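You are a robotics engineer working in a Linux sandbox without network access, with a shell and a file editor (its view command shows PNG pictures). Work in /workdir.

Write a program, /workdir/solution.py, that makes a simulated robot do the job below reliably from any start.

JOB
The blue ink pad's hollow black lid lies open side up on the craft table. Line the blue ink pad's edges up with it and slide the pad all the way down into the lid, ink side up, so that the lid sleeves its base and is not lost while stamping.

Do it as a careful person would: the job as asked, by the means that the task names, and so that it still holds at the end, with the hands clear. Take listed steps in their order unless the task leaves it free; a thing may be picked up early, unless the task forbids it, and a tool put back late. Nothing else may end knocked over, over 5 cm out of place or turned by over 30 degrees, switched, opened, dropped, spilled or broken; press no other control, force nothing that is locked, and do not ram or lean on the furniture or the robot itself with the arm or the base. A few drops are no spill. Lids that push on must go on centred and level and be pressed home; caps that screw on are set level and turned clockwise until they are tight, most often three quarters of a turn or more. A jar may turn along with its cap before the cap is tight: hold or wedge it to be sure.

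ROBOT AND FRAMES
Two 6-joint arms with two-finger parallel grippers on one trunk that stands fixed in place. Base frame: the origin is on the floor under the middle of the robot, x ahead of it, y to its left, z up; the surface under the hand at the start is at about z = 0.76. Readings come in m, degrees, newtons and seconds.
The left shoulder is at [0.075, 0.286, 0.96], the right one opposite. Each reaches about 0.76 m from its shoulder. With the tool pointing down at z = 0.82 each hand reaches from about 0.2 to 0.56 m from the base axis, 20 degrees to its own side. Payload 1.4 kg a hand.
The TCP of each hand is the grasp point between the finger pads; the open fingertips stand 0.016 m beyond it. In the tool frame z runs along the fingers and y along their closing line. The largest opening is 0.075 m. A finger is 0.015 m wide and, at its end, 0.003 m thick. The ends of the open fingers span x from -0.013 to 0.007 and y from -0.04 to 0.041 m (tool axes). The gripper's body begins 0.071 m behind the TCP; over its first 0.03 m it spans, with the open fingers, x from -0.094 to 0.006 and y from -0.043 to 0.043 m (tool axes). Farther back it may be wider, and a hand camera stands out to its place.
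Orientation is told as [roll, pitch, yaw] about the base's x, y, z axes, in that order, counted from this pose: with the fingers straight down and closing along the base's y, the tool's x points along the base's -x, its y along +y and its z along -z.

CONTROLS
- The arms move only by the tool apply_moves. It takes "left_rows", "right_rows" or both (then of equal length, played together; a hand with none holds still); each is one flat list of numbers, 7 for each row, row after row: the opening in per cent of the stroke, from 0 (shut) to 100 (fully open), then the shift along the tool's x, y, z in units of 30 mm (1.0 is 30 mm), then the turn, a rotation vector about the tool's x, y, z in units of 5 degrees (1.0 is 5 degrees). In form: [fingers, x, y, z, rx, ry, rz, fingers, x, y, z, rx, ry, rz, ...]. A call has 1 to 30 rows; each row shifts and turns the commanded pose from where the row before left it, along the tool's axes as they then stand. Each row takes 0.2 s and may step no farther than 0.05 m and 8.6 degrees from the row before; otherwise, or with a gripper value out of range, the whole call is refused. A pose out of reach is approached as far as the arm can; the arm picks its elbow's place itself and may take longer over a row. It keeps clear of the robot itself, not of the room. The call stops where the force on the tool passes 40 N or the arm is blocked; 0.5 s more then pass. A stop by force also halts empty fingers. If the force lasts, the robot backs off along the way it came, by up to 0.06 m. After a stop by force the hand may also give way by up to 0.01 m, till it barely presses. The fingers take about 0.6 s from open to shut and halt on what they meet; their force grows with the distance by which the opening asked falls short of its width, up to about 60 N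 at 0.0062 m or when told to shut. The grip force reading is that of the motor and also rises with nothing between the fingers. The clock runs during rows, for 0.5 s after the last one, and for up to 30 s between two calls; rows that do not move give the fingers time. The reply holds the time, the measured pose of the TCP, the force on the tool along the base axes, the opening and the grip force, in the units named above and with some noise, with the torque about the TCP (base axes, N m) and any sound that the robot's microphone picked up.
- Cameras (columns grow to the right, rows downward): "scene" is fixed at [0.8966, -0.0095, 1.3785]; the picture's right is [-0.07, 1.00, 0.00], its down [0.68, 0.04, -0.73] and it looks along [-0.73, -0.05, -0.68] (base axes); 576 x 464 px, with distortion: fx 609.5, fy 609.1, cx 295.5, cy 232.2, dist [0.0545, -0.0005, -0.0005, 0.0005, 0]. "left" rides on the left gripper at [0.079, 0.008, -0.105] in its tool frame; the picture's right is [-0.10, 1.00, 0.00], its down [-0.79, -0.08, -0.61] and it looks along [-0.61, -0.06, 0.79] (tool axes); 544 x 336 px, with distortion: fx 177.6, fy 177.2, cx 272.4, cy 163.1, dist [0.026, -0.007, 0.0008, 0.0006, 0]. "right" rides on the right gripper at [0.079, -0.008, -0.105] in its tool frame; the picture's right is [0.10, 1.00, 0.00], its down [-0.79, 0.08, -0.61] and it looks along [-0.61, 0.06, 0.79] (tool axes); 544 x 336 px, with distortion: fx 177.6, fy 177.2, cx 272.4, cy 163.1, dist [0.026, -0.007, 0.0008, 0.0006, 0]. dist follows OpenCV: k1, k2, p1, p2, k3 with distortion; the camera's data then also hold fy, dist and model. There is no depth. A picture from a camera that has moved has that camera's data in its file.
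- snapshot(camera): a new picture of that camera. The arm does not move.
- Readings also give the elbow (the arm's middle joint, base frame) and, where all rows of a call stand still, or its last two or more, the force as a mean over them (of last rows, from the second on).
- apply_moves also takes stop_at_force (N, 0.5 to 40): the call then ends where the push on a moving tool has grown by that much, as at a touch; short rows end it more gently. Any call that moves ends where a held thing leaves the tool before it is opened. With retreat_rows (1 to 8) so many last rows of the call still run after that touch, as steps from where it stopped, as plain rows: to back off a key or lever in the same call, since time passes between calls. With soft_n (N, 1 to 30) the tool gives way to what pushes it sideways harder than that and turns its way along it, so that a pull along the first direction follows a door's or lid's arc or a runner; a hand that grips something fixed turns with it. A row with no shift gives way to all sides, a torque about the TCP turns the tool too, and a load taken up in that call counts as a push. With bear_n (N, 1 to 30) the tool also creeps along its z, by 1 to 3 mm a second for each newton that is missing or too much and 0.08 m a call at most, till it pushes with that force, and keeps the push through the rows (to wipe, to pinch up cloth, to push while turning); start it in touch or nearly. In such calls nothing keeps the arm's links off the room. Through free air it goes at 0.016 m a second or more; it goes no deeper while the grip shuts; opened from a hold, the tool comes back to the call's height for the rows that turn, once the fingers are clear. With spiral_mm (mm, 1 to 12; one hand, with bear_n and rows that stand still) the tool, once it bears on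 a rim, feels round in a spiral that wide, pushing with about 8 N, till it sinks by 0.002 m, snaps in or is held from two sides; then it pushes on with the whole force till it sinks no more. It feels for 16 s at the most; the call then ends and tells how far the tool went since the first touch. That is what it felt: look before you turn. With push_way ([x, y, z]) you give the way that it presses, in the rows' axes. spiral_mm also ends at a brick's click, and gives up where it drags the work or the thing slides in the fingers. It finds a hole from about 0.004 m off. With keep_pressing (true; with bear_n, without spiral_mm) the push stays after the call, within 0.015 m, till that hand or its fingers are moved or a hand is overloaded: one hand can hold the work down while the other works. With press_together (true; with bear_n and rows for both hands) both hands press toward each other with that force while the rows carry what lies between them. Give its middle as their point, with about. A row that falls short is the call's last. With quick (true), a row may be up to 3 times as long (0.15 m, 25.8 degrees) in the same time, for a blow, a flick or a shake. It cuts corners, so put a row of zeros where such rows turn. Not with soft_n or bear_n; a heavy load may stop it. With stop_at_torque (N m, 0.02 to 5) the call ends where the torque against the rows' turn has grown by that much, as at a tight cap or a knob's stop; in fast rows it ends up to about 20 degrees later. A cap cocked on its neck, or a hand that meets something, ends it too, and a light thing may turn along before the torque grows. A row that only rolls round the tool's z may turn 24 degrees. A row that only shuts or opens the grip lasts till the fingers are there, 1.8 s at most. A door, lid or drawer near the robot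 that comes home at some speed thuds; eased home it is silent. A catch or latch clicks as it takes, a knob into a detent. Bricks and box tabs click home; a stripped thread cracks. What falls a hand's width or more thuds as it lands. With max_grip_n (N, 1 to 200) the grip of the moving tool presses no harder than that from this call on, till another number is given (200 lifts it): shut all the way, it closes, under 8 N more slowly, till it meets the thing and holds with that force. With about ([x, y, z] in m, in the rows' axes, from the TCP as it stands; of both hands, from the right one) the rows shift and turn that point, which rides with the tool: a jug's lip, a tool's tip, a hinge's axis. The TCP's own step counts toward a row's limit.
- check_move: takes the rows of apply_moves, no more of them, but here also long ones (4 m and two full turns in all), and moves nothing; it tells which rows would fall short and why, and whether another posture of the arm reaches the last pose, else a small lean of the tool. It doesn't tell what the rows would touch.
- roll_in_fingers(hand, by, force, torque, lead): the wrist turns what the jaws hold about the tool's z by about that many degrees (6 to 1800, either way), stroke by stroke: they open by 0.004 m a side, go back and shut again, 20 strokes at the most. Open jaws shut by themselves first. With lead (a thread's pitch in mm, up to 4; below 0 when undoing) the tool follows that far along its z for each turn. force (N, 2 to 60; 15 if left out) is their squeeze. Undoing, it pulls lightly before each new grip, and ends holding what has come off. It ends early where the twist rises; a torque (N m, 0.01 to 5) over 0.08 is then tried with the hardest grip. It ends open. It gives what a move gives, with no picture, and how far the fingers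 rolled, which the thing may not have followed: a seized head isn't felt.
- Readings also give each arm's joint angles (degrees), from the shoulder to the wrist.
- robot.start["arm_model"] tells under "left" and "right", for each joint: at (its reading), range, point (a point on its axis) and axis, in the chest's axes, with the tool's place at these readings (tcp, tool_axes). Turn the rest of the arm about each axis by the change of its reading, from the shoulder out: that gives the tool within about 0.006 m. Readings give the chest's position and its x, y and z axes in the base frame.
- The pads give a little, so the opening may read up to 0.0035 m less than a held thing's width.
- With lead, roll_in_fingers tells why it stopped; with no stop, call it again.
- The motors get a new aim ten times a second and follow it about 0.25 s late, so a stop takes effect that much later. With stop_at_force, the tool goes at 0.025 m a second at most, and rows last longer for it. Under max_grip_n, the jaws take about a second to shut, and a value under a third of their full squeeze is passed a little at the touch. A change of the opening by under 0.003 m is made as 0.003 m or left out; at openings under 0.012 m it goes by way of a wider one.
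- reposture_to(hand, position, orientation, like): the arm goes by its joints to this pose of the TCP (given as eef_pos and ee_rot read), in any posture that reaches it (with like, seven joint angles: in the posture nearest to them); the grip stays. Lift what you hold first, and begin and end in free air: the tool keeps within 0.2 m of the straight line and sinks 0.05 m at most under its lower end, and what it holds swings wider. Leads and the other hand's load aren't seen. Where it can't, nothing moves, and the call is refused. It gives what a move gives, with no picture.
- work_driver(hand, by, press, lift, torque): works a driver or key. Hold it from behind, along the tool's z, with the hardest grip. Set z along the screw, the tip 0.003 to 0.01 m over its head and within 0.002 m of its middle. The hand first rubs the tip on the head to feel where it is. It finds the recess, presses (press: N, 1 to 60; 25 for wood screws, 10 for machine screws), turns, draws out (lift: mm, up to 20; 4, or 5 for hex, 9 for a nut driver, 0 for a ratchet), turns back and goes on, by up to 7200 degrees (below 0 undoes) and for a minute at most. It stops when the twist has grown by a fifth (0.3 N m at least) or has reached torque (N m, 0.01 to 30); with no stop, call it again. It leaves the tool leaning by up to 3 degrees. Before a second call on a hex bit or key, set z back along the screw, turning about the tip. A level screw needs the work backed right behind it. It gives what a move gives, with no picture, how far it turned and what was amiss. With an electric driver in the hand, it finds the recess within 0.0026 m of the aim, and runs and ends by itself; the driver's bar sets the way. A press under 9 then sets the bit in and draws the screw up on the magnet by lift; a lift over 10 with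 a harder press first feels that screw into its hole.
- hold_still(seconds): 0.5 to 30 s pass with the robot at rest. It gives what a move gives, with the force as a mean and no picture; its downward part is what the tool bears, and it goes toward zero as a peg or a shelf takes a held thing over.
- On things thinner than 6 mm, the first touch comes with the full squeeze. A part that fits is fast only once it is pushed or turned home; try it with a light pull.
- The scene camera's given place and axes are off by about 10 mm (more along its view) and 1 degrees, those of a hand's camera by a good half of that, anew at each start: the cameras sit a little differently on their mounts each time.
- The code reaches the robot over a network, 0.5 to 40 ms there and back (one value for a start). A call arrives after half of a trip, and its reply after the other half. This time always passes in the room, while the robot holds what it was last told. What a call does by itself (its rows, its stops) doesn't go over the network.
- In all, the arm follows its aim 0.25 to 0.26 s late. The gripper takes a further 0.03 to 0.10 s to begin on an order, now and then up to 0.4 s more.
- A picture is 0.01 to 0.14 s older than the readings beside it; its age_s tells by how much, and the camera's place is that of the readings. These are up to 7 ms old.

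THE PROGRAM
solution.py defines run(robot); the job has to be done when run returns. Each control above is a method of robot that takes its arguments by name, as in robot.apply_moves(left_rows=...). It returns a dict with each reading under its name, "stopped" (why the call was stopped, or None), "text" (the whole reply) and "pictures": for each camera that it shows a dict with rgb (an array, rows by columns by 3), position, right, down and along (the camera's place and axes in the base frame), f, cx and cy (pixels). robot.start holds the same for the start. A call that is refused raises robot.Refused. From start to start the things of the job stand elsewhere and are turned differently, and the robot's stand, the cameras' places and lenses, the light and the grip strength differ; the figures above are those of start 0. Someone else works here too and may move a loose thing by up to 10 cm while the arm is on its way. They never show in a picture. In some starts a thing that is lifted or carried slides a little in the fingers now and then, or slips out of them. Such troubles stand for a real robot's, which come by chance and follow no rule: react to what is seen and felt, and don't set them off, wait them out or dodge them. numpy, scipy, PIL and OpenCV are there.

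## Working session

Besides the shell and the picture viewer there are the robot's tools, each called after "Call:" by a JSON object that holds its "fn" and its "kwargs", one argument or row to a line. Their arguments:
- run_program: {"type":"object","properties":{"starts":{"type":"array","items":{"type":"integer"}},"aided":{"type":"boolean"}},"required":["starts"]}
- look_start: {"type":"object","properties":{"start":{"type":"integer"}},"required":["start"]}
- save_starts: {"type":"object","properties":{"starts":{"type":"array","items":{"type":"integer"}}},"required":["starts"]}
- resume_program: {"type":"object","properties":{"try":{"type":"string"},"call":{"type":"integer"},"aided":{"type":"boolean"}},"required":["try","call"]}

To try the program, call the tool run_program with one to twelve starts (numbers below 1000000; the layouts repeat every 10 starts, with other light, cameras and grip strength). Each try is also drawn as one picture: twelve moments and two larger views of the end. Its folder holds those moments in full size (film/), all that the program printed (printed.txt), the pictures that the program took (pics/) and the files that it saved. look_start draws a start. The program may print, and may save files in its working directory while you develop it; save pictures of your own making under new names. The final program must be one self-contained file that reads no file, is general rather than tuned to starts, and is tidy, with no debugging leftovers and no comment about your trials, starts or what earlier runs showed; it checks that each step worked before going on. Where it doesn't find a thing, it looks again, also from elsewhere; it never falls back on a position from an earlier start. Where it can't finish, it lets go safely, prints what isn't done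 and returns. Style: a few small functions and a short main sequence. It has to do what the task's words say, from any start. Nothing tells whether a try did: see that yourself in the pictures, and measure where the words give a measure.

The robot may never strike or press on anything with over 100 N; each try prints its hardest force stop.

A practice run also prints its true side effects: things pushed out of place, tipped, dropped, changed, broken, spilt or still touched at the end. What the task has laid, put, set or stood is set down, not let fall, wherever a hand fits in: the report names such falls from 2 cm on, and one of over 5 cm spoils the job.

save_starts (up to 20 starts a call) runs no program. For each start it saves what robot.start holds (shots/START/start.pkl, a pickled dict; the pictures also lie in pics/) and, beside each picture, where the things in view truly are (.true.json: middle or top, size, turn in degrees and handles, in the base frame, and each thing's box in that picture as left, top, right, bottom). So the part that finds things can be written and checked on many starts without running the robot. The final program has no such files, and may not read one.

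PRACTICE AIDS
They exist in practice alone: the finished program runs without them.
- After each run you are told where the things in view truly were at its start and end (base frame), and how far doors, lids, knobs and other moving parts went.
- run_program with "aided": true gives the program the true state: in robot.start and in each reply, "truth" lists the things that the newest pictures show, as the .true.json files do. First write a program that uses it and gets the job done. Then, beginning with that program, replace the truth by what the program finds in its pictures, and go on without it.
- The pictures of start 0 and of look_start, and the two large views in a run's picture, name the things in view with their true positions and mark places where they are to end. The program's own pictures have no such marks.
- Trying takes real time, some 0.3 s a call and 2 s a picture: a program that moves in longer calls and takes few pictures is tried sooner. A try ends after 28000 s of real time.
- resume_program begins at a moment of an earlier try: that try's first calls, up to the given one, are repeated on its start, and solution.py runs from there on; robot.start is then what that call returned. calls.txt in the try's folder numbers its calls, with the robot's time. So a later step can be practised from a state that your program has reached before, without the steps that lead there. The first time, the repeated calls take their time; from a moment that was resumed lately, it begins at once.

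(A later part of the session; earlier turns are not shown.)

Call:
{"fn": "run_program", "kwargs": {
  "starts": [6,0,9,4,7,12,1],
  "aided": true
}}

```text
start 6: the program ran to its end; ended at 91 s after 103 calls; force stops 0; side effects: none; picture: runs/015_start6/film.png
truly, at the start (base frame, m): ink pad middle [0.375, -0.007, 0.767], turned -135.0 degrees; ink pad lid middle [0.495, 0.085, 0.765], turned -105.0 degrees; bottom-edge tape strip middle [0.325, -0.424, 0.764], turned -121.0 degrees; white wax crayon middle [0.382, -0.446, 0.768], turned 48.0 degrees; right-edge tape strip middle [0.357, -0.508, 0.764], turned 149.0 degrees; crimson paint pan middle [0.205, -0.535, 0.766], turned -146.0 degrees; large craft mat middle [0.375, -0.464, 0.761], turned -133.0 degrees; watercolour card middle [0.384, -0.46, 0.764], turned -121.0 degrees; small craft mat middle [0.385, -0.462, 0.762], turned -121.0 degrees; teal paint pan middle [0.224, -0.564, 0.766], turned -146.0 degrees; dark violet paint pan middle [0.188, -0.546, 0.766], turned -146.0 degrees; ochre paint pan middle [0.207, -0.575, 0.766], turned -146.0 degrees; left-edge tape strip middle [0.414, -0.414, 0.764], turned 149.0 degrees; mixing flap middle [0.139, -0.522, 0.771], turned to 180.0 degrees (shut 0.0, open 180.0); orange pan of yellow paint middle [0.172, -0.557, 0.766], turned -146.0 degrees; blue paint pan middle [0.192, -0.585, 0.766], turned -146.0 degrees
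truly, at the end (base frame, m): ink pad middle [0.493, 0.083, 0.768], turned -105.0 degrees; ink pad lid middle [0.494, 0.084, 0.765], turned -105.0 degrees; bottom-edge tape strip middle [0.325, -0.424, 0.764], turned -121.0 degrees; white wax crayon middle [0.382, -0.446, 0.768], turned 48.0 degrees; large craft mat middle [0.375, -0.464, 0.761], turned -133.0 degrees; watercolour card middle [0.384, -0.46, 0.764], turned -121.0 degrees; small craft mat middle [0.385, -0.462, 0.762], turned -121.0 degrees; right-edge tape strip middle [0.357, -0.508, 0.764], turned 149.0 degrees; left-edge tape strip middle [0.414, -0.414, 0.764], turned 149.0 degrees; crimson paint pan middle [0.205, -0.535, 0.766], turned -146.0 degrees; dark violet paint pan middle [0.188, -0.546, 0.766], turned -146.0 degrees; teal paint pan middle [0.224, -0.564, 0.766], turned -146.0 degrees; mixing flap middle [0.139, -0.522, 0.771], turned to 180.0 degrees (shut 0.0, open 180.0); ochre paint pan middle [0.207, -0.575, 0.766], turned -146.0 degrees; orange pan of yellow paint middle [0.172, -0.557, 0.766], turned -146.0 degrees; top-edge tape strip middle [0.443, -0.496, 0.764], turned -121.0 degrees
truly, parts that move: mixing flap turns from 0 (shut) to 180 (open) degrees: 180 at the start, 180 to 180 on the way, 180 at the end
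The pad is seated in its lid.

start 0: the program ran to its end; ended at 108 s after 112 calls; force stops 0; side effects: none; picture: runs/015_start0/film.png
truly, at the start (base frame, m): ink pad middle [0.41, -0.113, 0.767], turned -135.0 degrees; ink pad lid middle [0.53, -0.021, 0.765], turned -105.0 degrees; fine paint brush middle [0.492, -0.388, 0.763], turned -41.0 degrees; practice card middle [0.601, -0.262, 0.76], turned -131.0 degrees; thin paint brush middle [0.5, -0.408, 0.764], turned -38.0 degrees; medium paint brush middle [0.52, -0.401, 0.765], turned -45.0 degrees; thick paint brush middle [0.494, -0.427, 0.766], turned -30.0 degrees; narrow brush towel middle [0.523, -0.412, 0.76], its own corners [[0.468, -0.304, 0.76], [0.413, -0.362, 0.76], [0.578, -0.52, 0.762], [0.633, -0.463, 0.761]], 100% lying open
truly, at the end (base frame, m): ink pad middle [0.527, -0.021, 0.768], turned -106.0 degrees; ink pad lid middle [0.528, -0.021, 0.765], turned -106.0 degrees; bottom-edge tape strip middle [0.36, -0.53, 0.764], turned -121.0 degrees; white wax crayon middle [0.418, -0.552, 0.768], turned 48.0 degrees; left-edge tape strip middle [0.449, -0.521, 0.764], turned 149.0 degrees; fine paint brush middle [0.492, -0.388, 0.763], turned -41.0 degrees; large craft mat middle [0.41, -0.57, 0.761], turned -133.0 degrees; watercolour card middle [0.42, -0.566, 0.764], turned -121.0 degrees; small craft mat middle [0.421, -0.568, 0.762], turned -121.0 degrees; thick paint brush middle [0.494, -0.427, 0.766], turned -30.0 degrees; thin paint brush middle [0.5, -0.408, 0.764], turned -38.0 degrees; crimson paint pan middle [0.24, -0.641, 0.766], turned -146.0 degrees; right-edge tape strip middle [0.392, -0.614, 0.764], turned 149.0 degrees; mixing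 flap middle [0.175, -0.629, 0.771], turned to 180.0 degrees (shut 0.0, open 180.0); medium paint brush middle [0.52, -0.401, 0.765], turned -45.0 degrees; narrow brush towel middle [0.523, -0.412, 0.76], its own corners [[0.468, -0.304, 0.76], [0.413, -0.362, 0.76], [0.578, -0.52, 0.762], [0.633, -0.463, 0.761]], 100% lying open
truly, parts that move: mixing flap turns from 0 (shut) to 180 (open) degrees: 180 at the start, 180 to 180 on the way, 180 at the end
Starting over: the right arm was stopped: stopped in row 4 (right hand): the held thing left the tool; the commanded pose is now the measured one.
The pad is seated in its lid.

start 9: the program ran to its end; ended at 587 s after 641 calls; force stops 0; side effects: none; picture: runs/015_start9/film.png
truly, at the start (base frame, m): ink pad middle [0.516, 0.064, 0.767], turned -135.0 degrees; ink pad lid middle [0.636, 0.156, 0.765], turned -105.0 degrees; bottom-edge tape strip middle [0.466, -0.353, 0.764], turned -121.0 degrees; fine paint brush middle [0.598, -0.211, 0.763], turned -41.0 degrees; mixing flap middle [0.28, -0.452, 0.771], turned to 180.0 degrees (shut 0.0, open 180.0); thin paint brush middle [0.606, -0.231, 0.764], turned -38.0 degrees
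truly, at the end (base frame, m): ink pad middle [0.626, 0.157, 0.773], turned -104.0 degrees; ink pad lid middle [0.626, 0.157, 0.765], turned -105.0 degrees; mixing flap middle [0.28, -0.452, 0.771], turned to 180.0 degrees (shut 0.0, open 180.0); dark violet paint pan middle [0.329, -0.476, 0.766], turned -146.0 degrees; crimson paint pan middle [0.346, -0.464, 0.766], turned -146.0 degrees; orange pan of yellow paint middle [0.313, -0.486, 0.766], turned -146.0 degrees; pink paint pan middle [0.295, -0.499, 0.766], turned -146.0 degrees; dark indigo paint pan middle [0.281, -0.508, 0.766], turned -146.0 degrees; watercolour tin middle [0.317, -0.505, 0.766], turned -146.0 degrees; brown paint pan middle [0.267, -0.517, 0.766], turned -146.0 degrees; ochre paint pan middle [0.348, -0.505, 0.766], turned -146.0 degrees; teal paint pan middle [0.365, -0.494, 0.766], turned -146.0 degrees; blue paint pan middle [0.334, -0.515, 0.766], turned -146.0 degrees; olive pan of lemon paint middle [0.319, -0.525, 0.766], turned -146.0 degrees; red paint pan middle [0.305, -0.534, 0.766], turned -146.0 degrees; dark green paint pan middle [0.288, -0.545, 0.766], turned -146.0 degrees
truly, parts that move: mixing flap turns from 0 (shut) to 180 (open) degrees: 180 at the start, 180 to 180 on the way, 180 at the end
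Starting over: the pad is not where it was.
Not done: the pad is not seated in its lid.

start 4: the program ran to its end; ended at 174 s after 168 calls; force stops 0; side effects: none; picture: runs/015_start4/film.png
truly, at the start (base frame, m): ink pad middle [0.41, -0.042, 0.767], turned -135.0 degrees; ink pad lid middle [0.53, 0.049, 0.765], turned -105.0 degrees; fine paint brush middle [0.492, -0.317, 0.763], turned -41.0 degrees; thin paint brush middle [0.5, -0.337, 0.764], turned -38.0 degrees; medium paint brush middle [0.52, -0.33, 0.765], turned -45.0 degrees; practice card middle [0.601, -0.191, 0.76], turned -131.0 degrees; thick paint brush middle [0.494, -0.357, 0.766], turned -30.0 degrees; narrow brush towel middle [0.523, -0.342, 0.76], its own corners [[0.468, -0.234, 0.76], [0.413, -0.291, 0.76], [0.578, -0.45, 0.762], [0.633, -0.392, 0.761]], 100% lying open; bottom-edge tape strip middle [0.36, -0.459, 0.764], turned -121.0 degrees; left-edge tape strip middle [0.449, -0.45, 0.764], turned 149.0 degrees; white wax crayon middle [0.418, -0.482, 0.768], turned 48.0 degrees; flat greeting card middle [0.686, -0.078, 0.76], turned -138.0 degrees; watercolour card middle [0.419, -0.496, 0.764], turned -121.0 degrees; large craft mat middle [0.41, -0.499, 0.761], turned -133.0 degrees; small craft mat middle [0.421, -0.497, 0.762], turned -121.0 degrees
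truly, at the end (base frame, m): ink pad middle [0.509, 0.048, 0.768], turned -98.0 degrees; ink pad lid middle [0.509, 0.049, 0.765], turned -98.0 degrees; bottom-edge tape strip middle [0.36, -0.459, 0.764], turned -121.0 degrees; white wax crayon middle [0.418, -0.482, 0.768], turned 48.0 degrees; large craft mat middle [0.41, -0.499, 0.761], turned -133.0 degrees; watercolour card middle [0.419, -0.496, 0.764], turned -121.0 degrees; small craft mat middle [0.421, -0.497, 0.762], turned -121.0 degrees; left-edge tape strip middle [0.449, -0.45, 0.764], turned 149.0 degrees; crimson paint pan middle [0.24, -0.57, 0.766], turned -146.0 degrees; right-edge tape strip middle [0.392, -0.543, 0.764], turned 149.0 degrees; mixing flap middle [0.174, -0.558, 0.771], turned to 180.0 degrees (shut 0.0, open 180.0); dark violet paint pan middle [0.223, -0.582, 0.766], turned -146.0 degrees; teal paint pan middle [0.259, -0.6, 0.766], turned -146.0 degrees; orange pan of yellow paint middle [0.207, -0.592, 0.766], turned -146.0 degrees; ochre paint pan middle [0.242, -0.611, 0.766], turned -146.0 degrees; thick paint brush middle [0.494, -0.357, 0.766], turned -30.0 degrees
truly, parts that move: mixing flap turns from 0 (shut) to 180 (open) degrees: 180 at the start, 180 to 180 on the way, 180 at the end
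Starting over: the left arm was stopped: stopped in row 13 (left hand): the held thing left the tool; the commanded pose is now the measured one.
The pad is seated in its lid.

start 7: the program ran to its end; ended at 112 s after 118 calls; force stops 0; side effects: none; picture: runs/015_start7/film.png
truly, at the start (base frame, m): ink pad middle [0.41, -0.042, 0.767], turned -135.0 degrees; ink pad lid middle [0.53, 0.05, 0.765], turned -105.0 degrees; fine paint brush middle [0.492, -0.317, 0.763], turned -41.0 degrees; thin paint brush middle [0.5, -0.337, 0.764], turned -38.0 degrees; medium paint brush middle [0.52, -0.33, 0.765], turned -45.0 degrees; thick paint brush middle [0.494, -0.357, 0.766], turned -30.0 degrees; narrow brush towel middle [0.523, -0.342, 0.76], its own corners [[0.468, -0.234, 0.76], [0.413, -0.291, 0.76], [0.578, -0.45, 0.762], [0.633, -0.392, 0.761]], 100% lying open; practice card middle [0.601, -0.191, 0.76], turned -131.0 degrees; bottom-edge tape strip middle [0.36, -0.459, 0.764], turned -121.0 degrees; left-edge tape strip middle [0.449, -0.45, 0.764], turned 149.0 degrees; white wax crayon middle [0.418, -0.482, 0.768], turned 48.0 degrees; watercolour card middle [0.419, -0.496, 0.764], turned -121.0 degrees; large craft mat middle [0.41, -0.499, 0.761], turned -133.0 degrees; small craft mat middle [0.421, -0.497, 0.762], turned -121.0 degrees
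truly, at the end (base frame, m): ink pad middle [0.527, 0.049, 0.768], turned -105.0 degrees; ink pad lid middle [0.528, 0.049, 0.765], turned -105.0 degrees; bottom-edge tape strip middle [0.36, -0.459, 0.764], turned -121.0 degrees; white wax crayon middle [0.418, -0.482, 0.768], turned 48.0 degrees; large craft mat middle [0.41, -0.499, 0.761], turned -133.0 degrees; watercolour card middle [0.419, -0.496, 0.764], turned -121.0 degrees; crimson paint pan middle [0.24, -0.57, 0.766], turned -146.0 degrees; small craft mat middle [0.421, -0.497, 0.762], turned -121.0 degrees; left-edge tape strip middle [0.449, -0.45, 0.764], turned 149.0 degrees; mixing flap middle [0.175, -0.558, 0.771], turned to 180.0 degrees (shut 0.0, open 180.0); right-edge tape strip middle [0.392, -0.543, 0.764], turned 149.0 degrees; dark violet paint pan middle [0.223, -0.582, 0.766], turned -146.0 degrees; teal paint pan middle [0.259, -0.6, 0.766], turned -146.0 degrees; orange pan of yellow paint middle [0.207, -0.592, 0.766], turned -146.0 degrees; ochre paint pan middle [0.242, -0.611, 0.766], turned -146.0 degrees; pink paint pan middle [0.189, -0.605, 0.766], turned -146.0 degrees
truly, parts that move: mixing flap turns from 0 (shut) to 180 (open) degrees: 180 at the start, 180 to 180 on the way, 180 at the end
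Starting over: the pad is not where it was.
The pad is seated in its lid.

start 12: the program ran to its end; ended at 102 s after 110 calls; force stops 0; side effects: none; picture: runs/015_start12/film.png
truly, at the start (base frame, m): ink pad middle [0.41, 0.028, 0.767], turned -135.0 degrees; ink pad lid middle [0.53, 0.12, 0.765], turned -105.0 degrees; fine paint brush middle [0.492, -0.246, 0.763], turned -41.0 degrees; thin paint brush middle [0.5, -0.266, 0.764], turned -38.0 degrees; medium paint brush middle [0.52, -0.259, 0.765], turned -45.0 degrees; thick paint brush middle [0.494, -0.286, 0.766], turned -30.0 degrees; narrow brush towel middle [0.523, -0.271, 0.76], its own corners [[0.468, -0.163, 0.76], [0.413, -0.22, 0.76], [0.578, -0.379, 0.762], [0.633, -0.322, 0.761]], 100% lying open; practice card middle [0.601, -0.12, 0.76], turned -131.0 degrees; bottom-edge tape strip middle [0.36, -0.388, 0.764], turned -121.0 degrees; left-edge tape strip middle [0.449, -0.379, 0.764], turned 149.0 degrees
truly, at the end (base frame, m): ink pad middle [0.528, 0.119, 0.768], turned -106.0 degrees; ink pad lid middle [0.528, 0.12, 0.765], turned -106.0 degrees; bottom-edge tape strip middle [0.36, -0.388, 0.764], turned -121.0 degrees; crimson paint pan middle [0.24, -0.499, 0.766], turned -146.0 degrees; dark violet paint pan middle [0.223, -0.511, 0.766], turned -146.0 degrees; mixing flap middle [0.175, -0.487, 0.771], turned to 180.0 degrees (shut 0.0, open 180.0); teal paint pan middle [0.259, -0.529, 0.766], turned -146.0 degrees; white wax crayon middle [0.418, -0.411, 0.768], turned 48.0 degrees; right-edge tape strip middle [0.392, -0.472, 0.764], turned 149.0 degrees; orange pan of yellow paint middle [0.207, -0.522, 0.766], turned -146.0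 degrees; large craft mat middle [0.41, -0.428, 0.761], turned -133.0 degrees; ochre paint pan middle [0.242, -0.54, 0.766], turned -146.0 degrees; watercolour card middle [0.419, -0.425, 0.764], turned -121.0 degrees; small craft mat middle [0.421, -0.427, 0.762], turned -121.0 degrees; blue paint pan middle [0.228, -0.55, 0.766], turned -146.0 degrees; watercolour tin middle [0.211, -0.54, 0.766], turned -146.0 degrees
truly, parts that move: mixing flap turns from 0 (shut) to 180 (open) degrees: 180 at the start, 180 to 180 on the way, 180 at the end
Starting over: the pad is not where it was.
The pad is seated in its lid.

start 1: the program ran to its end; ended at 194 s after 182 calls; force stops 0; side effects: none; picture: runs/015_start1/film.png
truly, at the start (base frame, m): ink pad middle [0.445, -0.148, 0.767], turned -135.0 degrees; ink pad lid middle [0.566, -0.057, 0.765], turned -105.0 degrees; fine paint brush middle [0.527, -0.423, 0.763], turned -41.0 degrees; thin paint brush middle [0.535, -0.443, 0.764], turned -38.0 degrees; medium paint brush middle [0.555, -0.436, 0.765], turned -45.0 degrees; thick paint brush middle [0.529, -0.463, 0.766], turned -30.0 degrees; practice card middle [0.636, -0.297, 0.76], turned -131.0 degrees; narrow brush towel middle [0.558, -0.448, 0.76], its own corners [[0.503, -0.34, 0.76], [0.448, -0.397, 0.76], [0.613, -0.556, 0.762], [0.668, -0.498, 0.761]], 100% lying open; bottom-edge tape strip middle [0.396, -0.565, 0.764], turned -121.0 degrees; left-edge tape strip middle [0.484, -0.556, 0.764], turned 149.0 degrees
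truly, at the end (base frame, m): ink pad middle [0.536, -0.057, 0.768], turned -104.0 degrees; ink pad lid middle [0.536, -0.056, 0.765], turned -105.0 degrees; bottom-edge tape strip middle [0.396, -0.565, 0.764], turned -121.0 degrees; fine paint brush middle [0.527, -0.423, 0.763], turned -41.0 degrees; white wax crayon middle [0.453, -0.588, 0.768], turned 48.0 degrees; left-edge tape strip middle [0.484, -0.556, 0.764], turned 149.0 degrees; thin paint brush middle [0.535, -0.443, 0.764], turned -38.0 degrees; thick paint brush middle [0.529, -0.463, 0.766], turned -30.0 degrees; large craft mat middle [0.446, -0.605, 0.761], turned -133.0 degrees; watercolour card middle [0.455, -0.602, 0.764], turned -121.0 degrees; mixing flap middle [0.21, -0.664, 0.771], turned to 180.0 degrees (shut 0.0, open 180.0); small craft mat middle [0.456, -0.603, 0.762], turned -121.0 degrees; crimson paint pan middle [0.276, -0.676, 0.766], turned -146.0 degrees; medium paint brush middle [0.555, -0.436, 0.765], turned -45.0 degrees; narrow brush towel middle [0.558, -0.448, 0.76], its own corners [[0.503, -0.34, 0.76], [0.448, -0.397, 0.76], [0.613, -0.556, 0.762], [0.668, -0.498, 0.761]], 100% lying open; dark violet paint pan middle [0.258, -0.688, 0.766], turned -146.0 degrees
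truly, parts that move: mixing flap turns from 0 (shut) to 180 (open) degrees: 180 at the start, 180 to 180 on the way, 180 at the end
Starting over: the right arm was stopped: stopped in row 4 (right hand): the held thing left the tool; the commanded pose is now the measured one.
The pad is seated in its lid.
```

```bash
cd /workdir; ls; ls dev; cat dev/p3_job.py
```

```text
dev
dev_v1
dev_v2
m0.png
m1.png
pics
runs
shots
solution.py
start0
v.png
z.png
bad.py
build.sh
debug.py
exp1.py
exp2.py
exp3.py
exp4.py
fr.py
fr2.py
kin.py
lg.py
lib0.py
lu.sh
mont.py
ov.py
p1_vision.py
p2_arm.py
p3_job.py
sumry.py
t1.pkl
t1.py
t2.py
t3.py
t4.py
t5.py
t6.py
t7.py
t8.py
vis.py


# ---------------------------------------------------------------- planning

HOLD = 0.0045  # the fingertips' height over the pad's underside
LEAN, PITCH = rad([6.5, 3.5])  # the tilt that brings one corner of the pad in first
DIP = 0.005  # that corner's depth under the rim
INSET, TIGHT = np.array([0.004, 0.0035]), 0.001  # its gaps from the walls, open and shut
DRAG = 0.008  # how far the pad may draw the lid along


def grasp(tilt, shift=0.0, height=HOLD):
    """The tool's pose in the frame of the pad, fingertips on the upper half of its base."""
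    tips = pose([shift, 0, height + 0.005 * abs(np.sin(tilt))])
    return tips @ DOWN @ pose(turn=[0, tilt, 0]) @ pose([0, 0, -TIP])


def stance(hand, pad, lid):
    """The tool's pose in the frame of the pad for looking and pushing: slanting away from the shoulder."""
    out = -apply(inv(pad), hand.shoulder) * [1, 1, 0]
    quarter = np.round(np.arctan2(out[1], out[0]) / rad(90)) * rad(90)
    for slant in rad([20, 30, 40, 45]):
        tool = pose(turn=between(pad, laid(pad, lid))[3:]) @ pose(turn=[0, 0, quarter]) @ grasp(-slant)
        if hand.reaches(pad @ pose(0.06 * out / norm(out)) @ tool):
            break
    return tool


def tipped(side, lean, gaps, height):
    """The pad's pose in the frame of the lid, its low corner `height` over the rim and `gaps` from the walls."""
    spot = (LID[1, :2] - WALL - gaps) * [-1, side]
    return pose([*spot, RIM + height], [-side * lean, -PITCH, 0]) @ pose(BASE[1] * [1, -side, 0])


def way_in(hand, lid, tool):
    """Which long edge goes in first, and how far the pad must lean for the hand to reach; or None."""
    side = np.sign(apply(inv(lid), hand.shoulder)[1])
    for lean in np.arange(LEAN, rad(40), rad(2)):
        if hand.reaches(lid @ tipped(side, lean, INSET, 0.009) @ tool):
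            return side, lean
    return None


def beside(lid, points):
    """Whether all the points are beside or above the lid."""
    points = apply(inv(lid), points)
    return not ((abs(points[:, :2]) < LID[1, :2]).all(axis=1) & (points[:, 2] < RIM + 0.001)).any()


def finger_room(pad, lid):
    """Where along the pad, and how high, the open fingers can stand clear of the lid; or None."""
    x, y = np.meshgrid([-0.009, 0, 0.009], [-0.042, -0.038, -0.034, 0.034, 0.038, 0.042])
    for height in HOLD + np.array([0, 0.001, 0.002]):
        for shift in (0, 0.012, -0.012, 0.024, -0.024, 0.036, -0.036):
            if beside(lid, apply(pad, np.c_[x.ravel() + shift, y.ravel(), np.full(x.size, height)])):
                return shift, height
    return None


def holds(hand, pad, lid):
    """The grasps with which this hand can do the job, each with its cost."""
    room = finger_room(pad, lid)
    for tilt in rad(np.arange(-30, 31, 10)) if room else ():
        tool = grasp(tilt, *room)
        way = hand.reaches(pose([0, 0, 0.04]) @ pad @ tool) and way_in(hand, facing(lid, pad), tool)
        if way:
            yield way[1] + 0.15 * abs(tilt), hand, pad, tool


def overlap(pad, lid):
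    """Whether the pad covers a part of the lid or nearly touches it."""
    return all((abs(apply(inv(B), A[:3, 3])[:2]) < LID[1, :2] + abs((inv(B) @ A)[:2, :2]) @ LID[1, :2] + 0.01).all()
               for A, B in ((pad, lid), (lid, pad)))


def seated(pad, lid):
    """Whether the pad lies level on the lid's floor, between its walls."""
    under = apply(inv(lid) @ pad, corners(BASE)[::2])
    return (abs(under[:, :2]) < LID[1, :2] + 0.001).all() and under[:, 2].max() < RIM / 2


# ---------------------------------------------------------------- the job

class Job:
    """What is known of the pad and the lid, and the steps that bring them together."""

    def __init__(self, robot):
        self.robot = robot
        self.hands = [Hand(robot, side) for side in ("left", "right")]
        self.hand = self.pad = self.lid = None
        self.tool = self.held = None  # the tool's planned pose on the pad; the pad's pose in the fingers
        self.spot = None  # where the pad last lay on the table
        self.side = 0  # which of its long edges is the low one

    def views(self):
        """Pictures of the table, from ever more places."""
        if self.hand:
            yield self.hand.look()
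        for hand in self.hands:
            hand.park()
        yield View(self.robot.snapshot(camera="scene")["pictures"]["scene"])
        for x, y in ((0.40, 0.05), (0.33, 0.16), (0.46, 0.16)):
            for hand in self.hands:
                hand.go(pose([x, y * np.sign(hand.shoulder[1]), TABLE + 0.17]) @ DOWN)
                view = hand.look()
                hand.park()
                yield view

    def find(self):
        """Rough places of the pad and the lid; a lid that does not show lies under the pad."""
        pad = lid = None
        for view in self.views():
            pad = search(view, pad_edges) if pad is None else pad
            if pad is not None and self.lid is not None and overlap(pad, self.lid):
                lid = self.lid
            lid = search(view, lid_edges) if lid is None else lid
            if pad is not None and lid is not None:
                break
        if pad is None:
            raise Trouble("the pad is nowhere to be seen")
        self.pad, self.lid = pad, pad if lid is None else lid

    def choose(self):
        """Settle on the hand and the grasp that suit the job best; whether there is one."""
        ways = [way for hand in self.hands for end in (self.pad, self.pad @ HALF_TURN) for way in holds(hand, end, self.lid)]
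        if ways:
            _, self.hand, self.pad, self.tool = min(ways, key=lambda way: way[0] + rad(1) * (way[1] is not self.hand))
        else:
            self.hand = min(self.hands, key=lambda h: norm(h.shoulder - self.pad[:3, 3]) + 0.03 * (h is not self.hand))
            self.tool = stance(self.hand, self.pad, self.lid)
        self.lid = facing(self.lid, self.pad)
        return bool(ways)

    def hover(self, height, place):
        for hand in self.hands:
            if hand is not self.hand or norm(between(hand.tcp, place @ self.tool)[3:]) > rad(120):
                hand.park()
        self.hand.go(pose([0, 0, height]) @ place @ self.tool)

    def inspect(self):
        """Measure the pad, and the lid if it is under it, from close above; whether the pad is seated."""
        hand = self.hand
        for height, back in ((0.06, 0), (0.04, 0), (0.10, 0), (0.05, 0.08)):
            if hand.mount_share < 0.8:
                self.hover(height, pose([-back, 0, 0]) @ self.pad)
                hand.calibrate()
        if not hand.mount_share:
            raise Trouble("the fingers cannot be made out")
        self.hover(0.06, self.pad)
        view = hand.look()
        pad = track(view, pad_edges, spread(20, 15, 5, 5), self.pad)
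        if pad is None:
            raise Trouble("the pad is not where it was")
        view.hide_pad(pad)
        lid = pad @ inv(self.pad) @ self.lid
        if overlap(pad, lid):
            lid = track(view, lid_edges, spread(15, 10, 4, 5), lid, laid(pad, lid), pad @ pose([0, 0, -WALL]))
        self.pad, self.lid = pad, lid
        if lid is None:
            raise Trouble("the lid is not where it was")
        return seated(pad, lid)

    def follow(self, doubt):
        pad = track(self.hand.look(), pad_edges, doubt, self.pad)
        if pad is None:
            raise Trouble("the pad is not where it was")
        self.pad = pad

    def come_down(self, tool):
        """Lower the tool to this pose on the pad, measuring the pad anew on the way."""
        for height, within in ((0.035, 0.005), (0.02, 0.003), (0.011, 0.002), (0.004, 0.002), (0, 0.0013)):
            self.hand.go(self.pad @ pose([0, 0, height]) @ tool, within, step=0.006)
            self.follow(spread(3, 3, 0.7, 1))

    def take(self):
        """Grip the pad by its base and lift it just over the height of the rim."""
        hand = self.hand
        self.come_down(self.tool)
        if not overlap(self.pad, self.lid):
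            self.spot, self.lid = self.pad, laid(self.lid, self.pad)
        elif self.spot is None:
            self.spot = laid(self.pad, self.lid)
        hand.grip(0)
        if abs(hand.width - 2 * BASE[1, 1]) > 0.003:
            raise Trouble("the fingers did not close on the pad's base")
        self.held = inv(hand.tcp) @ self.pad
        hand.go(pose([0, 0, 0.022]) @ hand.tcp, 0.003, step=0.006)

    def corner(self):
        """The gaps between the pad's low corner and the lid's two walls there, and the corner's depth."""
        pad = inv(self.lid) @ self.pad
        corner = apply(pad, BASE[1] * [-1, self.side, 0])
        depth = RIM - corner[2]
        return LID[1, :2] - WALL - (corner[:2] + max(depth, 0) * pad[:2, 2]) * [-1, self.side], depth

    def watch(self, doubt):
        """Measure the pad in the hand and the lid anew; whether the lid is still about where it was."""
        view, tcp = self.hand.look(), self.hand.tcp
        pad = track(view, pad_edges, np.r_[0.003, 0.0007, 0.0015, rad([0.3, 2, 0.4])], tcp @ self.held)
        if pad is None or self.hand.width < 2 * BASE[1, 1] - 0.004:
            raise Trouble("the pad slipped out of the fingers")
        self.pad, self.held = pad, inv(tcp) @ pad
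        view.hide_pad(pad)
        gaps, depth = self.corner()
        drawn = [self.lid @ pose([*np.minimum(gaps, 0) * [1, -self.side], 0])] if depth > 0 else []
        near = track(view, lid_edges, doubt, self.lid, *drawn)
        lid = search(view, lid_edges) if near is None else near
        if lid is None:
            raise Trouble("the lid is not to be seen")
        self.lid = facing(lid, self.lid)
        return near is not None

    def carry(self):
        """Bring the pad over the lid from the side, from where the lid can be seen."""
        for _ in range(3):
            for aside, height, doubt in ((0.085, 0.016, spread(15, 8, 2, 4)), (0.045, 0.012, spread(4, 2, 0.7, 1)),
                                         (0.018, 0.010, spread(2, 1, 0.4, 0.7)), (0, 0.008, spread(2, 1, 0.4, 0.7)),
                                         (0, 0.004, spread(2, 1, 0.4, 0.7))):
                way = way_in(self.hand, self.lid, inv(self.held))
                if way is None:
                    raise Trouble("the lid is out of reach with this grip")
                self.side = way[0]
                place = self.lid @ tipped(*way, INSET - [0, aside], height)
                self.hand.go(place @ inv(self.held), 0.004 if aside else 0.002, step=0.008)
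                if not self.watch(doubt):
                    break
            else:
                return
        raise Trouble("the lid does not stay in its place")

    def step(self, gaps, down=0.0):
        """Move the low corner to these gaps from the walls, with the pad's edges parallel to the lid's."""
        hand, lid = self.hand, self.lid
        corner = apply(inv(lid) @ self.pad, BASE[1] * [-1, self.side, 0])
        shift = np.r_[(self.corner()[0] - gaps) * [-1, self.side], -down]
        turn = between(laid(self.pad, lid), lid)[3:]
        move = lid @ pose(corner + shift, turn) @ pose(-corner) @ inv(lid)
        hand.swing(between(hand.tcp, move @ hand.tcp), 0 if down else 2, 0.003)
        if not self.watch(spread(2, 0.7, 0.25, 1)):
            raise Trouble("the lid got away from the pad")

    def line_up(self):
        """Dip the low corner into the lid, and slide it on till the pad's edges lie against the walls."""
        start = self.lid
        for _ in range(10):
            gaps, depth = self.corner()
            if depth < 0.002:
                self.step(np.where(gaps < TIGHT, INSET, np.minimum(gaps, INSET)), DIP - depth)
            elif (gaps < TIGHT).all() or norm(between(start, self.lid)[:2]) > DRAG:
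                return
            else:
                self.step(np.where(gaps < TIGHT, gaps, -0.0005))
        if self.corner()[1] < 0.001:
            raise Trouble("the pad's corner does not go into the lid")

    def push(self, wish, least=0.0):
        """Slide the pad with the shut fingertips, along that one of its axes which best follows the wish."""
        hand, flat = self.hand, laid(self.pad, self.lid)
        x, y = np.meshgrid([-0.009, 0, 0.009], [-0.009, 0, 0.009])
        ways = []
        for way in np.array([[1, 0, 0], [-1, 0, 0], [0, 1, 0], [0, -1, 0]]):
            behind = pose(-way * (LID[1] + 0.013))
            tips = apply(self.pad @ behind, np.c_[x.ravel(), y.ravel(), np.full(x.size, HOLD)])
            if beside(self.lid, tips) and hand.reaches(self.pad @ behind @ self.tool, BEND - 8):
                ways.append((wish @ flat[:3, :3] @ way, flat[:3, :3] @ way, behind @ self.tool))
        if not ways:
            raise Trouble("there is no getting behind the pad")
        length, way, tool = max(ways, key=lambda choice: choice[0])
        length = max(length, least)
        hand.grip(0)
        self.come_down(tool)
        start, back = self.pad, (self.pad @ tool - self.pad)[:3, 3] + 0.008 * way
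        for _ in range(3 + int(length / 0.010)):
            step = min(0.012, length - way @ (self.pad - start)[:3, 3])
            if step > 0.001:
                self.pad = pose(step * way) @ self.pad
                hand.go(pose(self.pad[:3, 3] + back - hand.tcp[:3, 3]) @ hand.tcp, 0.003, step=0.006)
                self.follow(spread(6, 2, 1, 3))
        hand.go(pose([0, 0, 0.02] - 0.01 * way) @ hand.tcp, step=0.006)

    def nudge(self):
        """Slide a pad that cannot be gripped: home if it hangs on the rim, else off the lid or nearer."""
        to_lid, nearer = (self.lid - self.pad)[:3, 3], self.hand.shoulder - self.pad[:3, 3]
        if norm(to_lid[:2]) < 0.015 and abs(between(self.lid, self.pad)[5]) < rad(8):
            downhill = (self.pad - self.lid)[:3, 2]
            self.push(to_lid + 0.03 * downhill, least=0.003)
        else:
            wish = -to_lid if overlap(self.pad, self.lid) else nearer
            self.push(0.04 * wish / norm(wish), least=0.04)

    def set_down(self):
        """Put the pad back on the table, clear of the lid, if it is still held."""
        hand = self.hand
        if self.held is not None and hand.width > 2 * BASE[1, 1] - 0.004:
            spot = facing(self.spot, self.pad)
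            away = (spot - self.lid)[:3, 3] * [1, 1, 0] - [0.01, 0, 0]
            while overlap(spot, self.lid):
                spot = pose(0.005 * away / norm(away)) @ spot
            for place in (pose([0, 0, 0.02]) @ hand.tcp, *(spot @ pose([0, 0, z]) @ inv(self.held) for z in (0.024, 0.004))):
                hand.go(place, 0.004, step=0.008)

    def let_go(self):
        self.held = None
        self.hand.grip(100)
        self.hand.rise(0.08)

    def back_off(self):
        """Get the hand free and clear, whatever else goes wrong."""
        for step in (self.set_down, self.let_go) if self.hand else ():
            with suppress(Trouble):
                step()

    def attempt(self):
        """Look, and do what is left to do; whether the pad was found seated."""
        self.find()
        self.choose()
        if self.inspect():
            return True
        grippable = self.choose()
        if self.inspect():
            return True
        if grippable:
            self.take()
            self.carry()
            self.line_up()
        else:
            self.nudge()
        self.let_go()
        return False


def run(robot):
    job, done = Job(robot), False
    for _ in range(20):
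        try:
            done = job.attempt()
        except Trouble as trouble:
            print(f"Starting over: {trouble}.")
            job.back_off()
        if done:
            break
    for hand in job.hands:
        with suppress(Trouble):
            hand.park()
    print("The pad is seated in its lid." if done else "Not done: the pad is not seated in its lid.")
```

```bash
cd /workdir; cat dev/p1_vision.py
```

```text
"""Seat the blue ink pad in its upturned lid.

The hand camera measures the fingers, the pad and the lid by their outlines.  The pad is
taken by the upper half of its base, dipped into the lid corner first, drawn against the
lid's walls till the edges line up, laid level and let go.

Poses are 4x4 matrices in the frame of the arm's readings.  The frame of a thing has its
origin in the middle of its underside, x along its length and z up.
"""
from contextlib import suppress

import cv2
import numpy as np
from scipy.ndimage import map_coordinates
from scipy.spatial.transform import Rotation

inv, norm, rad = np.linalg.inv, np.linalg.norm, np.radians

TABLE = 0.76
BASE = np.array([[-0.053, -0.034, 0.0], [0.053, 0.034, 0.0105]])
FELT = np.array([[-0.050, -0.0308, 0.0105], [0.050, 0.0308, 0.0135]])
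LID = np.array([[-0.0555, -0.0365, 0.0], [0.0555, 0.0365, 0.0104]])
RIM, WALL = LID[1, 2], 0.0014
STROKE, TIP = 0.075, 0.016
# A finger's outline as the hand camera sees it (tool axes, y from the finger's inner face).
FINGER = np.array([[7.1, 14.0, -28.2], [6.9, 7.5, -12.0], [6.4, 2.8, 16.0],
                   [5.6, 0.3, 16.0], [-5.9, -0.1, 14.4], [-36.2, 1.2, -20.5]]) / 1000
FINGER_ROOT = np.array([[8, 32, -62], [-80, 32, -62], [-80, 0, -62]]) / 1000
PALM = np.array([[-0.094, -0.06, -0.1], [0.008, 0.06, -0.06]])
DOWN = np.diag([-1.0, 1.0, -1.0, 1.0])
HALF_TURN = np.diag([-1.0, -1.0, 1.0, 1.0])


class Trouble(Exception):
    """A step did not work out; the job goes on from a fresh look."""


# ---------------------------------------------------------------- geometry

def pose(shift=(0, 0, 0), turn=(0, 0, 0)):
    T = np.eye(4)
    T[:3, :3], T[:3, 3] = Rotation.from_rotvec(turn).as_matrix(), shift
    return T


def between(A, B):
    """Shift and turn (six numbers, in A's axes) that lead from pose A to pose B."""
    D = inv(A) @ B
    return np.r_[D[:3, 3], Rotation.from_matrix(D[:3, :3]).as_rotvec()]


def moved(T, d):
    return T @ pose(d[:3], d[3:])


def apply(T, points):
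    return np.asarray(points) @ T[:3, :3].T + T[:3, 3]


def corners(box):
    return np.array([[x, y, z] for x in box[:, 0] for y in box[:, 1] for z in box[:, 2]])


def laid(T, other):
    """The same place and heading, flat on the table that the other thing lies on."""
    D = inv(other) @ T
    return other @ pose([*D[:2, 3], 0], [0, 0, np.arctan2(D[1, 0], D[0, 0])])


def facing(T, like):
    """The same pose of the pad or the lid, with that end ahead which points the way `like` does."""
    return T if T[:3, 0] @ like[:3, 0] > 0 else T @ HALF_TURN


def spread(xy, z, tilt, yaw):
    """How far a pose may be off: millimetres across and up, degrees of tilt and yaw."""
    return np.r_[np.array([xy, xy, z]) / 1000, rad([tilt, tilt, yaw])]


# ---------------------------------------------------------------- seeing

class View:
    """A picture with its camera; `hidden` lists the point clouds that block the view."""

    def __init__(self, picture, mount=np.eye(4)):
        axes = np.array([picture["right"], picture["down"], picture["along"]]).T
        self.pose = pose(picture["position"], Rotation.from_matrix(axes).as_rotvec()) @ mount
        self.eye = self.pose[:3, 3]
        self.picture, self.hidden = picture, []
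        light = (255 * (picture["rgb"] / 255.0) ** 1.6).astype(np.float32)
        self.bright = light[..., :2].mean(axis=2)
        self.not_blue = self.bright - light[..., 2]

    def project(self, points):
        p = (points - self.eye) @ self.pose[:3, :3]
        x, y = (np.clip(p[..., k] / np.maximum(p[..., 2], 1e-3), -2, 2) for k in (0, 1))
        k1, k2, p1, p2, k3 = self.picture["dist"]
        r2 = np.minimum(x * x + y * y, 4)
        gain = 1 + r2 * (k1 + r2 * (k2 + r2 * k3))
        u = x * gain + 2 * p1 * x * y + p2 * (r2 + 2 * x * x)
        v = y * gain + 2 * p2 * x * y + p1 * (r2 + 2 * y * y)
        return np.stack([u * self.picture["f"] + self.picture["cx"],
                         v * self.picture["fy"] + self.picture["cy"]], axis=-1)

    def hide_pad(self, pad):
        self.hidden.append(apply(pad, np.vstack([corners(BASE), corners(FELT)])))

    def clear(self, pixels):
        """Which pixels lie in the picture and beside all that blocks the view."""
        free = ((pixels > 2) & (pixels < np.array(self.bright.shape[::-1]) - 3)).all(axis=-1)
        for cloud in self.hidden:
            hull = cv2.convexHull(self.project(cloud).astype(np.float32))[:, 0].astype(float)
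            side = np.roll(hull, -1, axis=0) - hull
            out = np.c_[side[:, 1], -side[:, 0]] / (norm(side, axis=1)[:, None] + 1e-9)
            free &= (pixels @ out.T - (hull * out).sum(axis=1)).max(axis=-1) > 1.0
        return free


def along_line(a, b, gap):
    """Points on the line from a to b, each with the line's direction."""
    n = max(2, int(norm(b - a) / gap))
    return np.c_[a + np.outer((np.arange(n) + 1) / (n + 1), b - a), np.tile((b - a) / norm(b - a), (n, 1))]


def outline(view, T, points):
    """Points round the silhouette of a convex thing, running clockwise in the picture."""
    ring = points[cv2.convexHull(view.project(apply(T, points)).astype(np.float32), returnPoints=False)[:, 0]]
    return np.vstack([along_line(a, b, 0.0015) for a, b in zip(ring, np.roll(ring, -1, axis=0))])


def lid_edges(view, T):
    return view.bright, outline(view, T, corners(LID))


def pad_edges(view, T):
    return view.not_blue, outline(view, T, corners(FELT)[1::2])


def finger_points(points, width):
    return [(points + [0, width / 2, 0]) * [1, side, 1] for side in (-1, 1)]


def finger_edges(view, T):
    first, second = finger_points(FINGER, STROKE)
    lines = [along_line(a, b, 0.0012) for f in (first, second[::-1]) for a, b in zip(f, f[1:])]
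    return view.bright, np.vstack(lines)


def find_steps(image, pixels, out, reach):
    """Place and height of the steepest rise of the image near each pixel, going outward."""
    way = np.arange(-reach - 2, reach + 2.1, 0.25)
    spots = pixels[:, None] + way[:, None] * out[:, None]
    profile = sum(map_coordinates(image, (spots + k * out[:, None, ::-1] * [1, -1]).T[::-1], order=1,
                                  mode="nearest").T for k in (-0.7, 0, 0.7)) / 3
    rise = (profile[:, 8:] - profile[:, :-8] + profile[:, 6:-2] - profile[:, 2:-6]) / 2
    best = rise[:, 4:-4].argmax(axis=1)
    near = np.take_along_axis(rise, best[:, None] + np.arange(9), axis=1)
    weight = np.maximum(near - 0.6 * near[:, 4:5], 0) + 1e-9
    offset = way[best + 8] + weight @ np.linspace(-1, 1, 9) / weight.sum(axis=1)
    return pixels + offset[:, None] * out, np.where((best > 0) & (best < 8 * reach), near[:, 4], 0)


def match_edges(view, T, edges, reach):
    """Model points, their outward normals, the edge found for each, and how many are in view."""
    image, line = edges(view, T)
    pixels = view.project(apply(T, line[:, :3]))
    ahead = view.project(apply(T, line[:, :3] + 1e-4 * line[:, 3:])) - pixels
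    out = ahead[:, ::-1] * [1, -1] / (norm(ahead, axis=1)[:, None] + 1e-12)
    found, rise = find_steps(image, pixels, out, reach)
    shown = view.clear(pixels)
    good = shown & view.clear(found) & (rise > max(4, 0.2 * np.percentile(rise, 90)))
    return line[good, :3], out[good], found[good], shown.sum()


def fit(view, edges, guess, doubt, reach=4):
    """The pose that lays the edges on the picture, how many points agree, and their share."""
    T = guess
    for r in [r for r in (20, 14, 10, 7, 5, 4, 3) if r <= reach] + [2, 2]:
        points, out, found, shown = match_edges(view, T, edges, r)

        def miss(T):
            return ((view.project(apply(T, points)) - found) * out).sum(axis=1)

        for _ in range(3):
            error = miss(T)
            J = np.stack([(miss(moved(T, 1e-5 * e)) - error) / 1e-5 for e in np.eye(6)], axis=1)
            scale = max(0.4, r / 4)
            weight = 0.4 / (scale ** 2 + error ** 2)
            H = J.T @ (J * weight[:, None]) + np.diag(doubt ** -2.0)
            T = moved(T, -np.linalg.solve(H, J.T @ (weight * error) + between(guess, T) / doubt ** 2))
    agree = int((abs(miss(T)) < 0.7).sum())
    return T, agree, agree / max(1, shown)


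def top_view(view, image, height, cell):
    """The picture laid onto a level plane: its values, where they are valid, and their places."""
    x, y = np.meshgrid(np.arange(0.15, 0.85, cell), np.arange(-0.5, 0.5, cell))
    places = np.stack([x, y, np.full_like(x, height)], axis=-1)
    pixels = view.project(places)
    flat = cv2.remap(image, pixels.astype(np.float32), None, cv2.INTER_LINEAR)
    return flat, view.clear(pixels).astype(np.float32), places


def rectangles(view, image, box, cell=0.003):
    """Level poses where the image is low inside the box and high on all its sides, best first."""
    flat, valid, places = top_view(view, image, TABLE + 0.008, cell)
    x, y = np.meshgrid(*[np.arange(-28, 29) * cell] * 2)

    def mean(region):
        kernel = (region / region.sum()).astype(np.float32)
        seen = cv2.filter2D(valid, -1, kernel)
        return np.where(seen > 0.3, cv2.filter2D(flat * valid, -1, kernel) / np.maximum(seen, 0.3), np.nan)

    yaws, scores = rad(np.arange(0, 180, 7.5)), []
    for yaw in yaws:
        u, v = x * np.cos(yaw) + y * np.sin(yaw), y * np.cos(yaw) - x * np.sin(yaw)
        beyond = np.maximum(abs(u) - box[1, 0], abs(v) - box[1, 1])
        sides = [(s * w - half == beyond) for w, half in zip((u, v), box[1]) for s in (-1, 1)]
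        steps = [mean(side & (beyond > 0) & (beyond < 0.012)) - mean(side & (beyond < 0) & (beyond > -0.012))
                 for side in sides]
        scores.append(np.sort(np.nan_to_num(steps), axis=0).transpose(1, 2, 0) @ [0.4, 0.4, 0.1, 0.1])
    best, turn = np.max(scores, axis=0), np.argmax(scores, axis=0)
    peaks = np.argwhere((best == cv2.dilate(best, np.ones((15, 15)))) & (best > 0.5 * best.max()) & (best > 0.1))
    peaks = sorted(map(tuple, peaks), key=lambda p: -best[p])[:4]
    return [pose([*places[p][:2], TABLE], [0, 0, yaws[turn[p]]]) for p in peaks]


def track(view, edges, doubt, *guesses):
    """The pose of a thing that should lie near one of the guesses, or None."""
    fits = [fit(view, edges, guess, doubt, reach) for guess in guesses for reach in (4, 10, 20)]
    T, agree, share = max(fits, key=lambda result: result[1] * result[2])
    return T if agree > 40 and share > 0.6 else None


def search(view, edges):
    """The pose of the pad or the lid, wherever it is in the view, or None."""
    blue = np.clip(-view.not_blue / (view.bright + 8), 0, 1)
    inked = edges is pad_edges
    guesses = rectangles(view, -blue, FELT) if inked else rectangles(view, np.log(view.bright + 8) + 2 * blue, LID)
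    best, most = None, 140
    for guess in guesses:
        T, agree, share = fit(view, edges, guess, spread(20, 10, 2, 10), reach=14)
        face = view.project(apply(T, corners(FELT)[1::2] * [0.5, 0.5, 1]))
        colour = [view.picture["rgb"][int(v), int(u)] + 10.0 for u, v in face[view.clear(face)]]
        if agree > most and share > 0.65 and colour:
            red, green, blue = np.median(colour, axis=0)
            if (blue > 1.4 * red) == inked and red < 1.4 * green:
                best, most = T, agree
    return best
```

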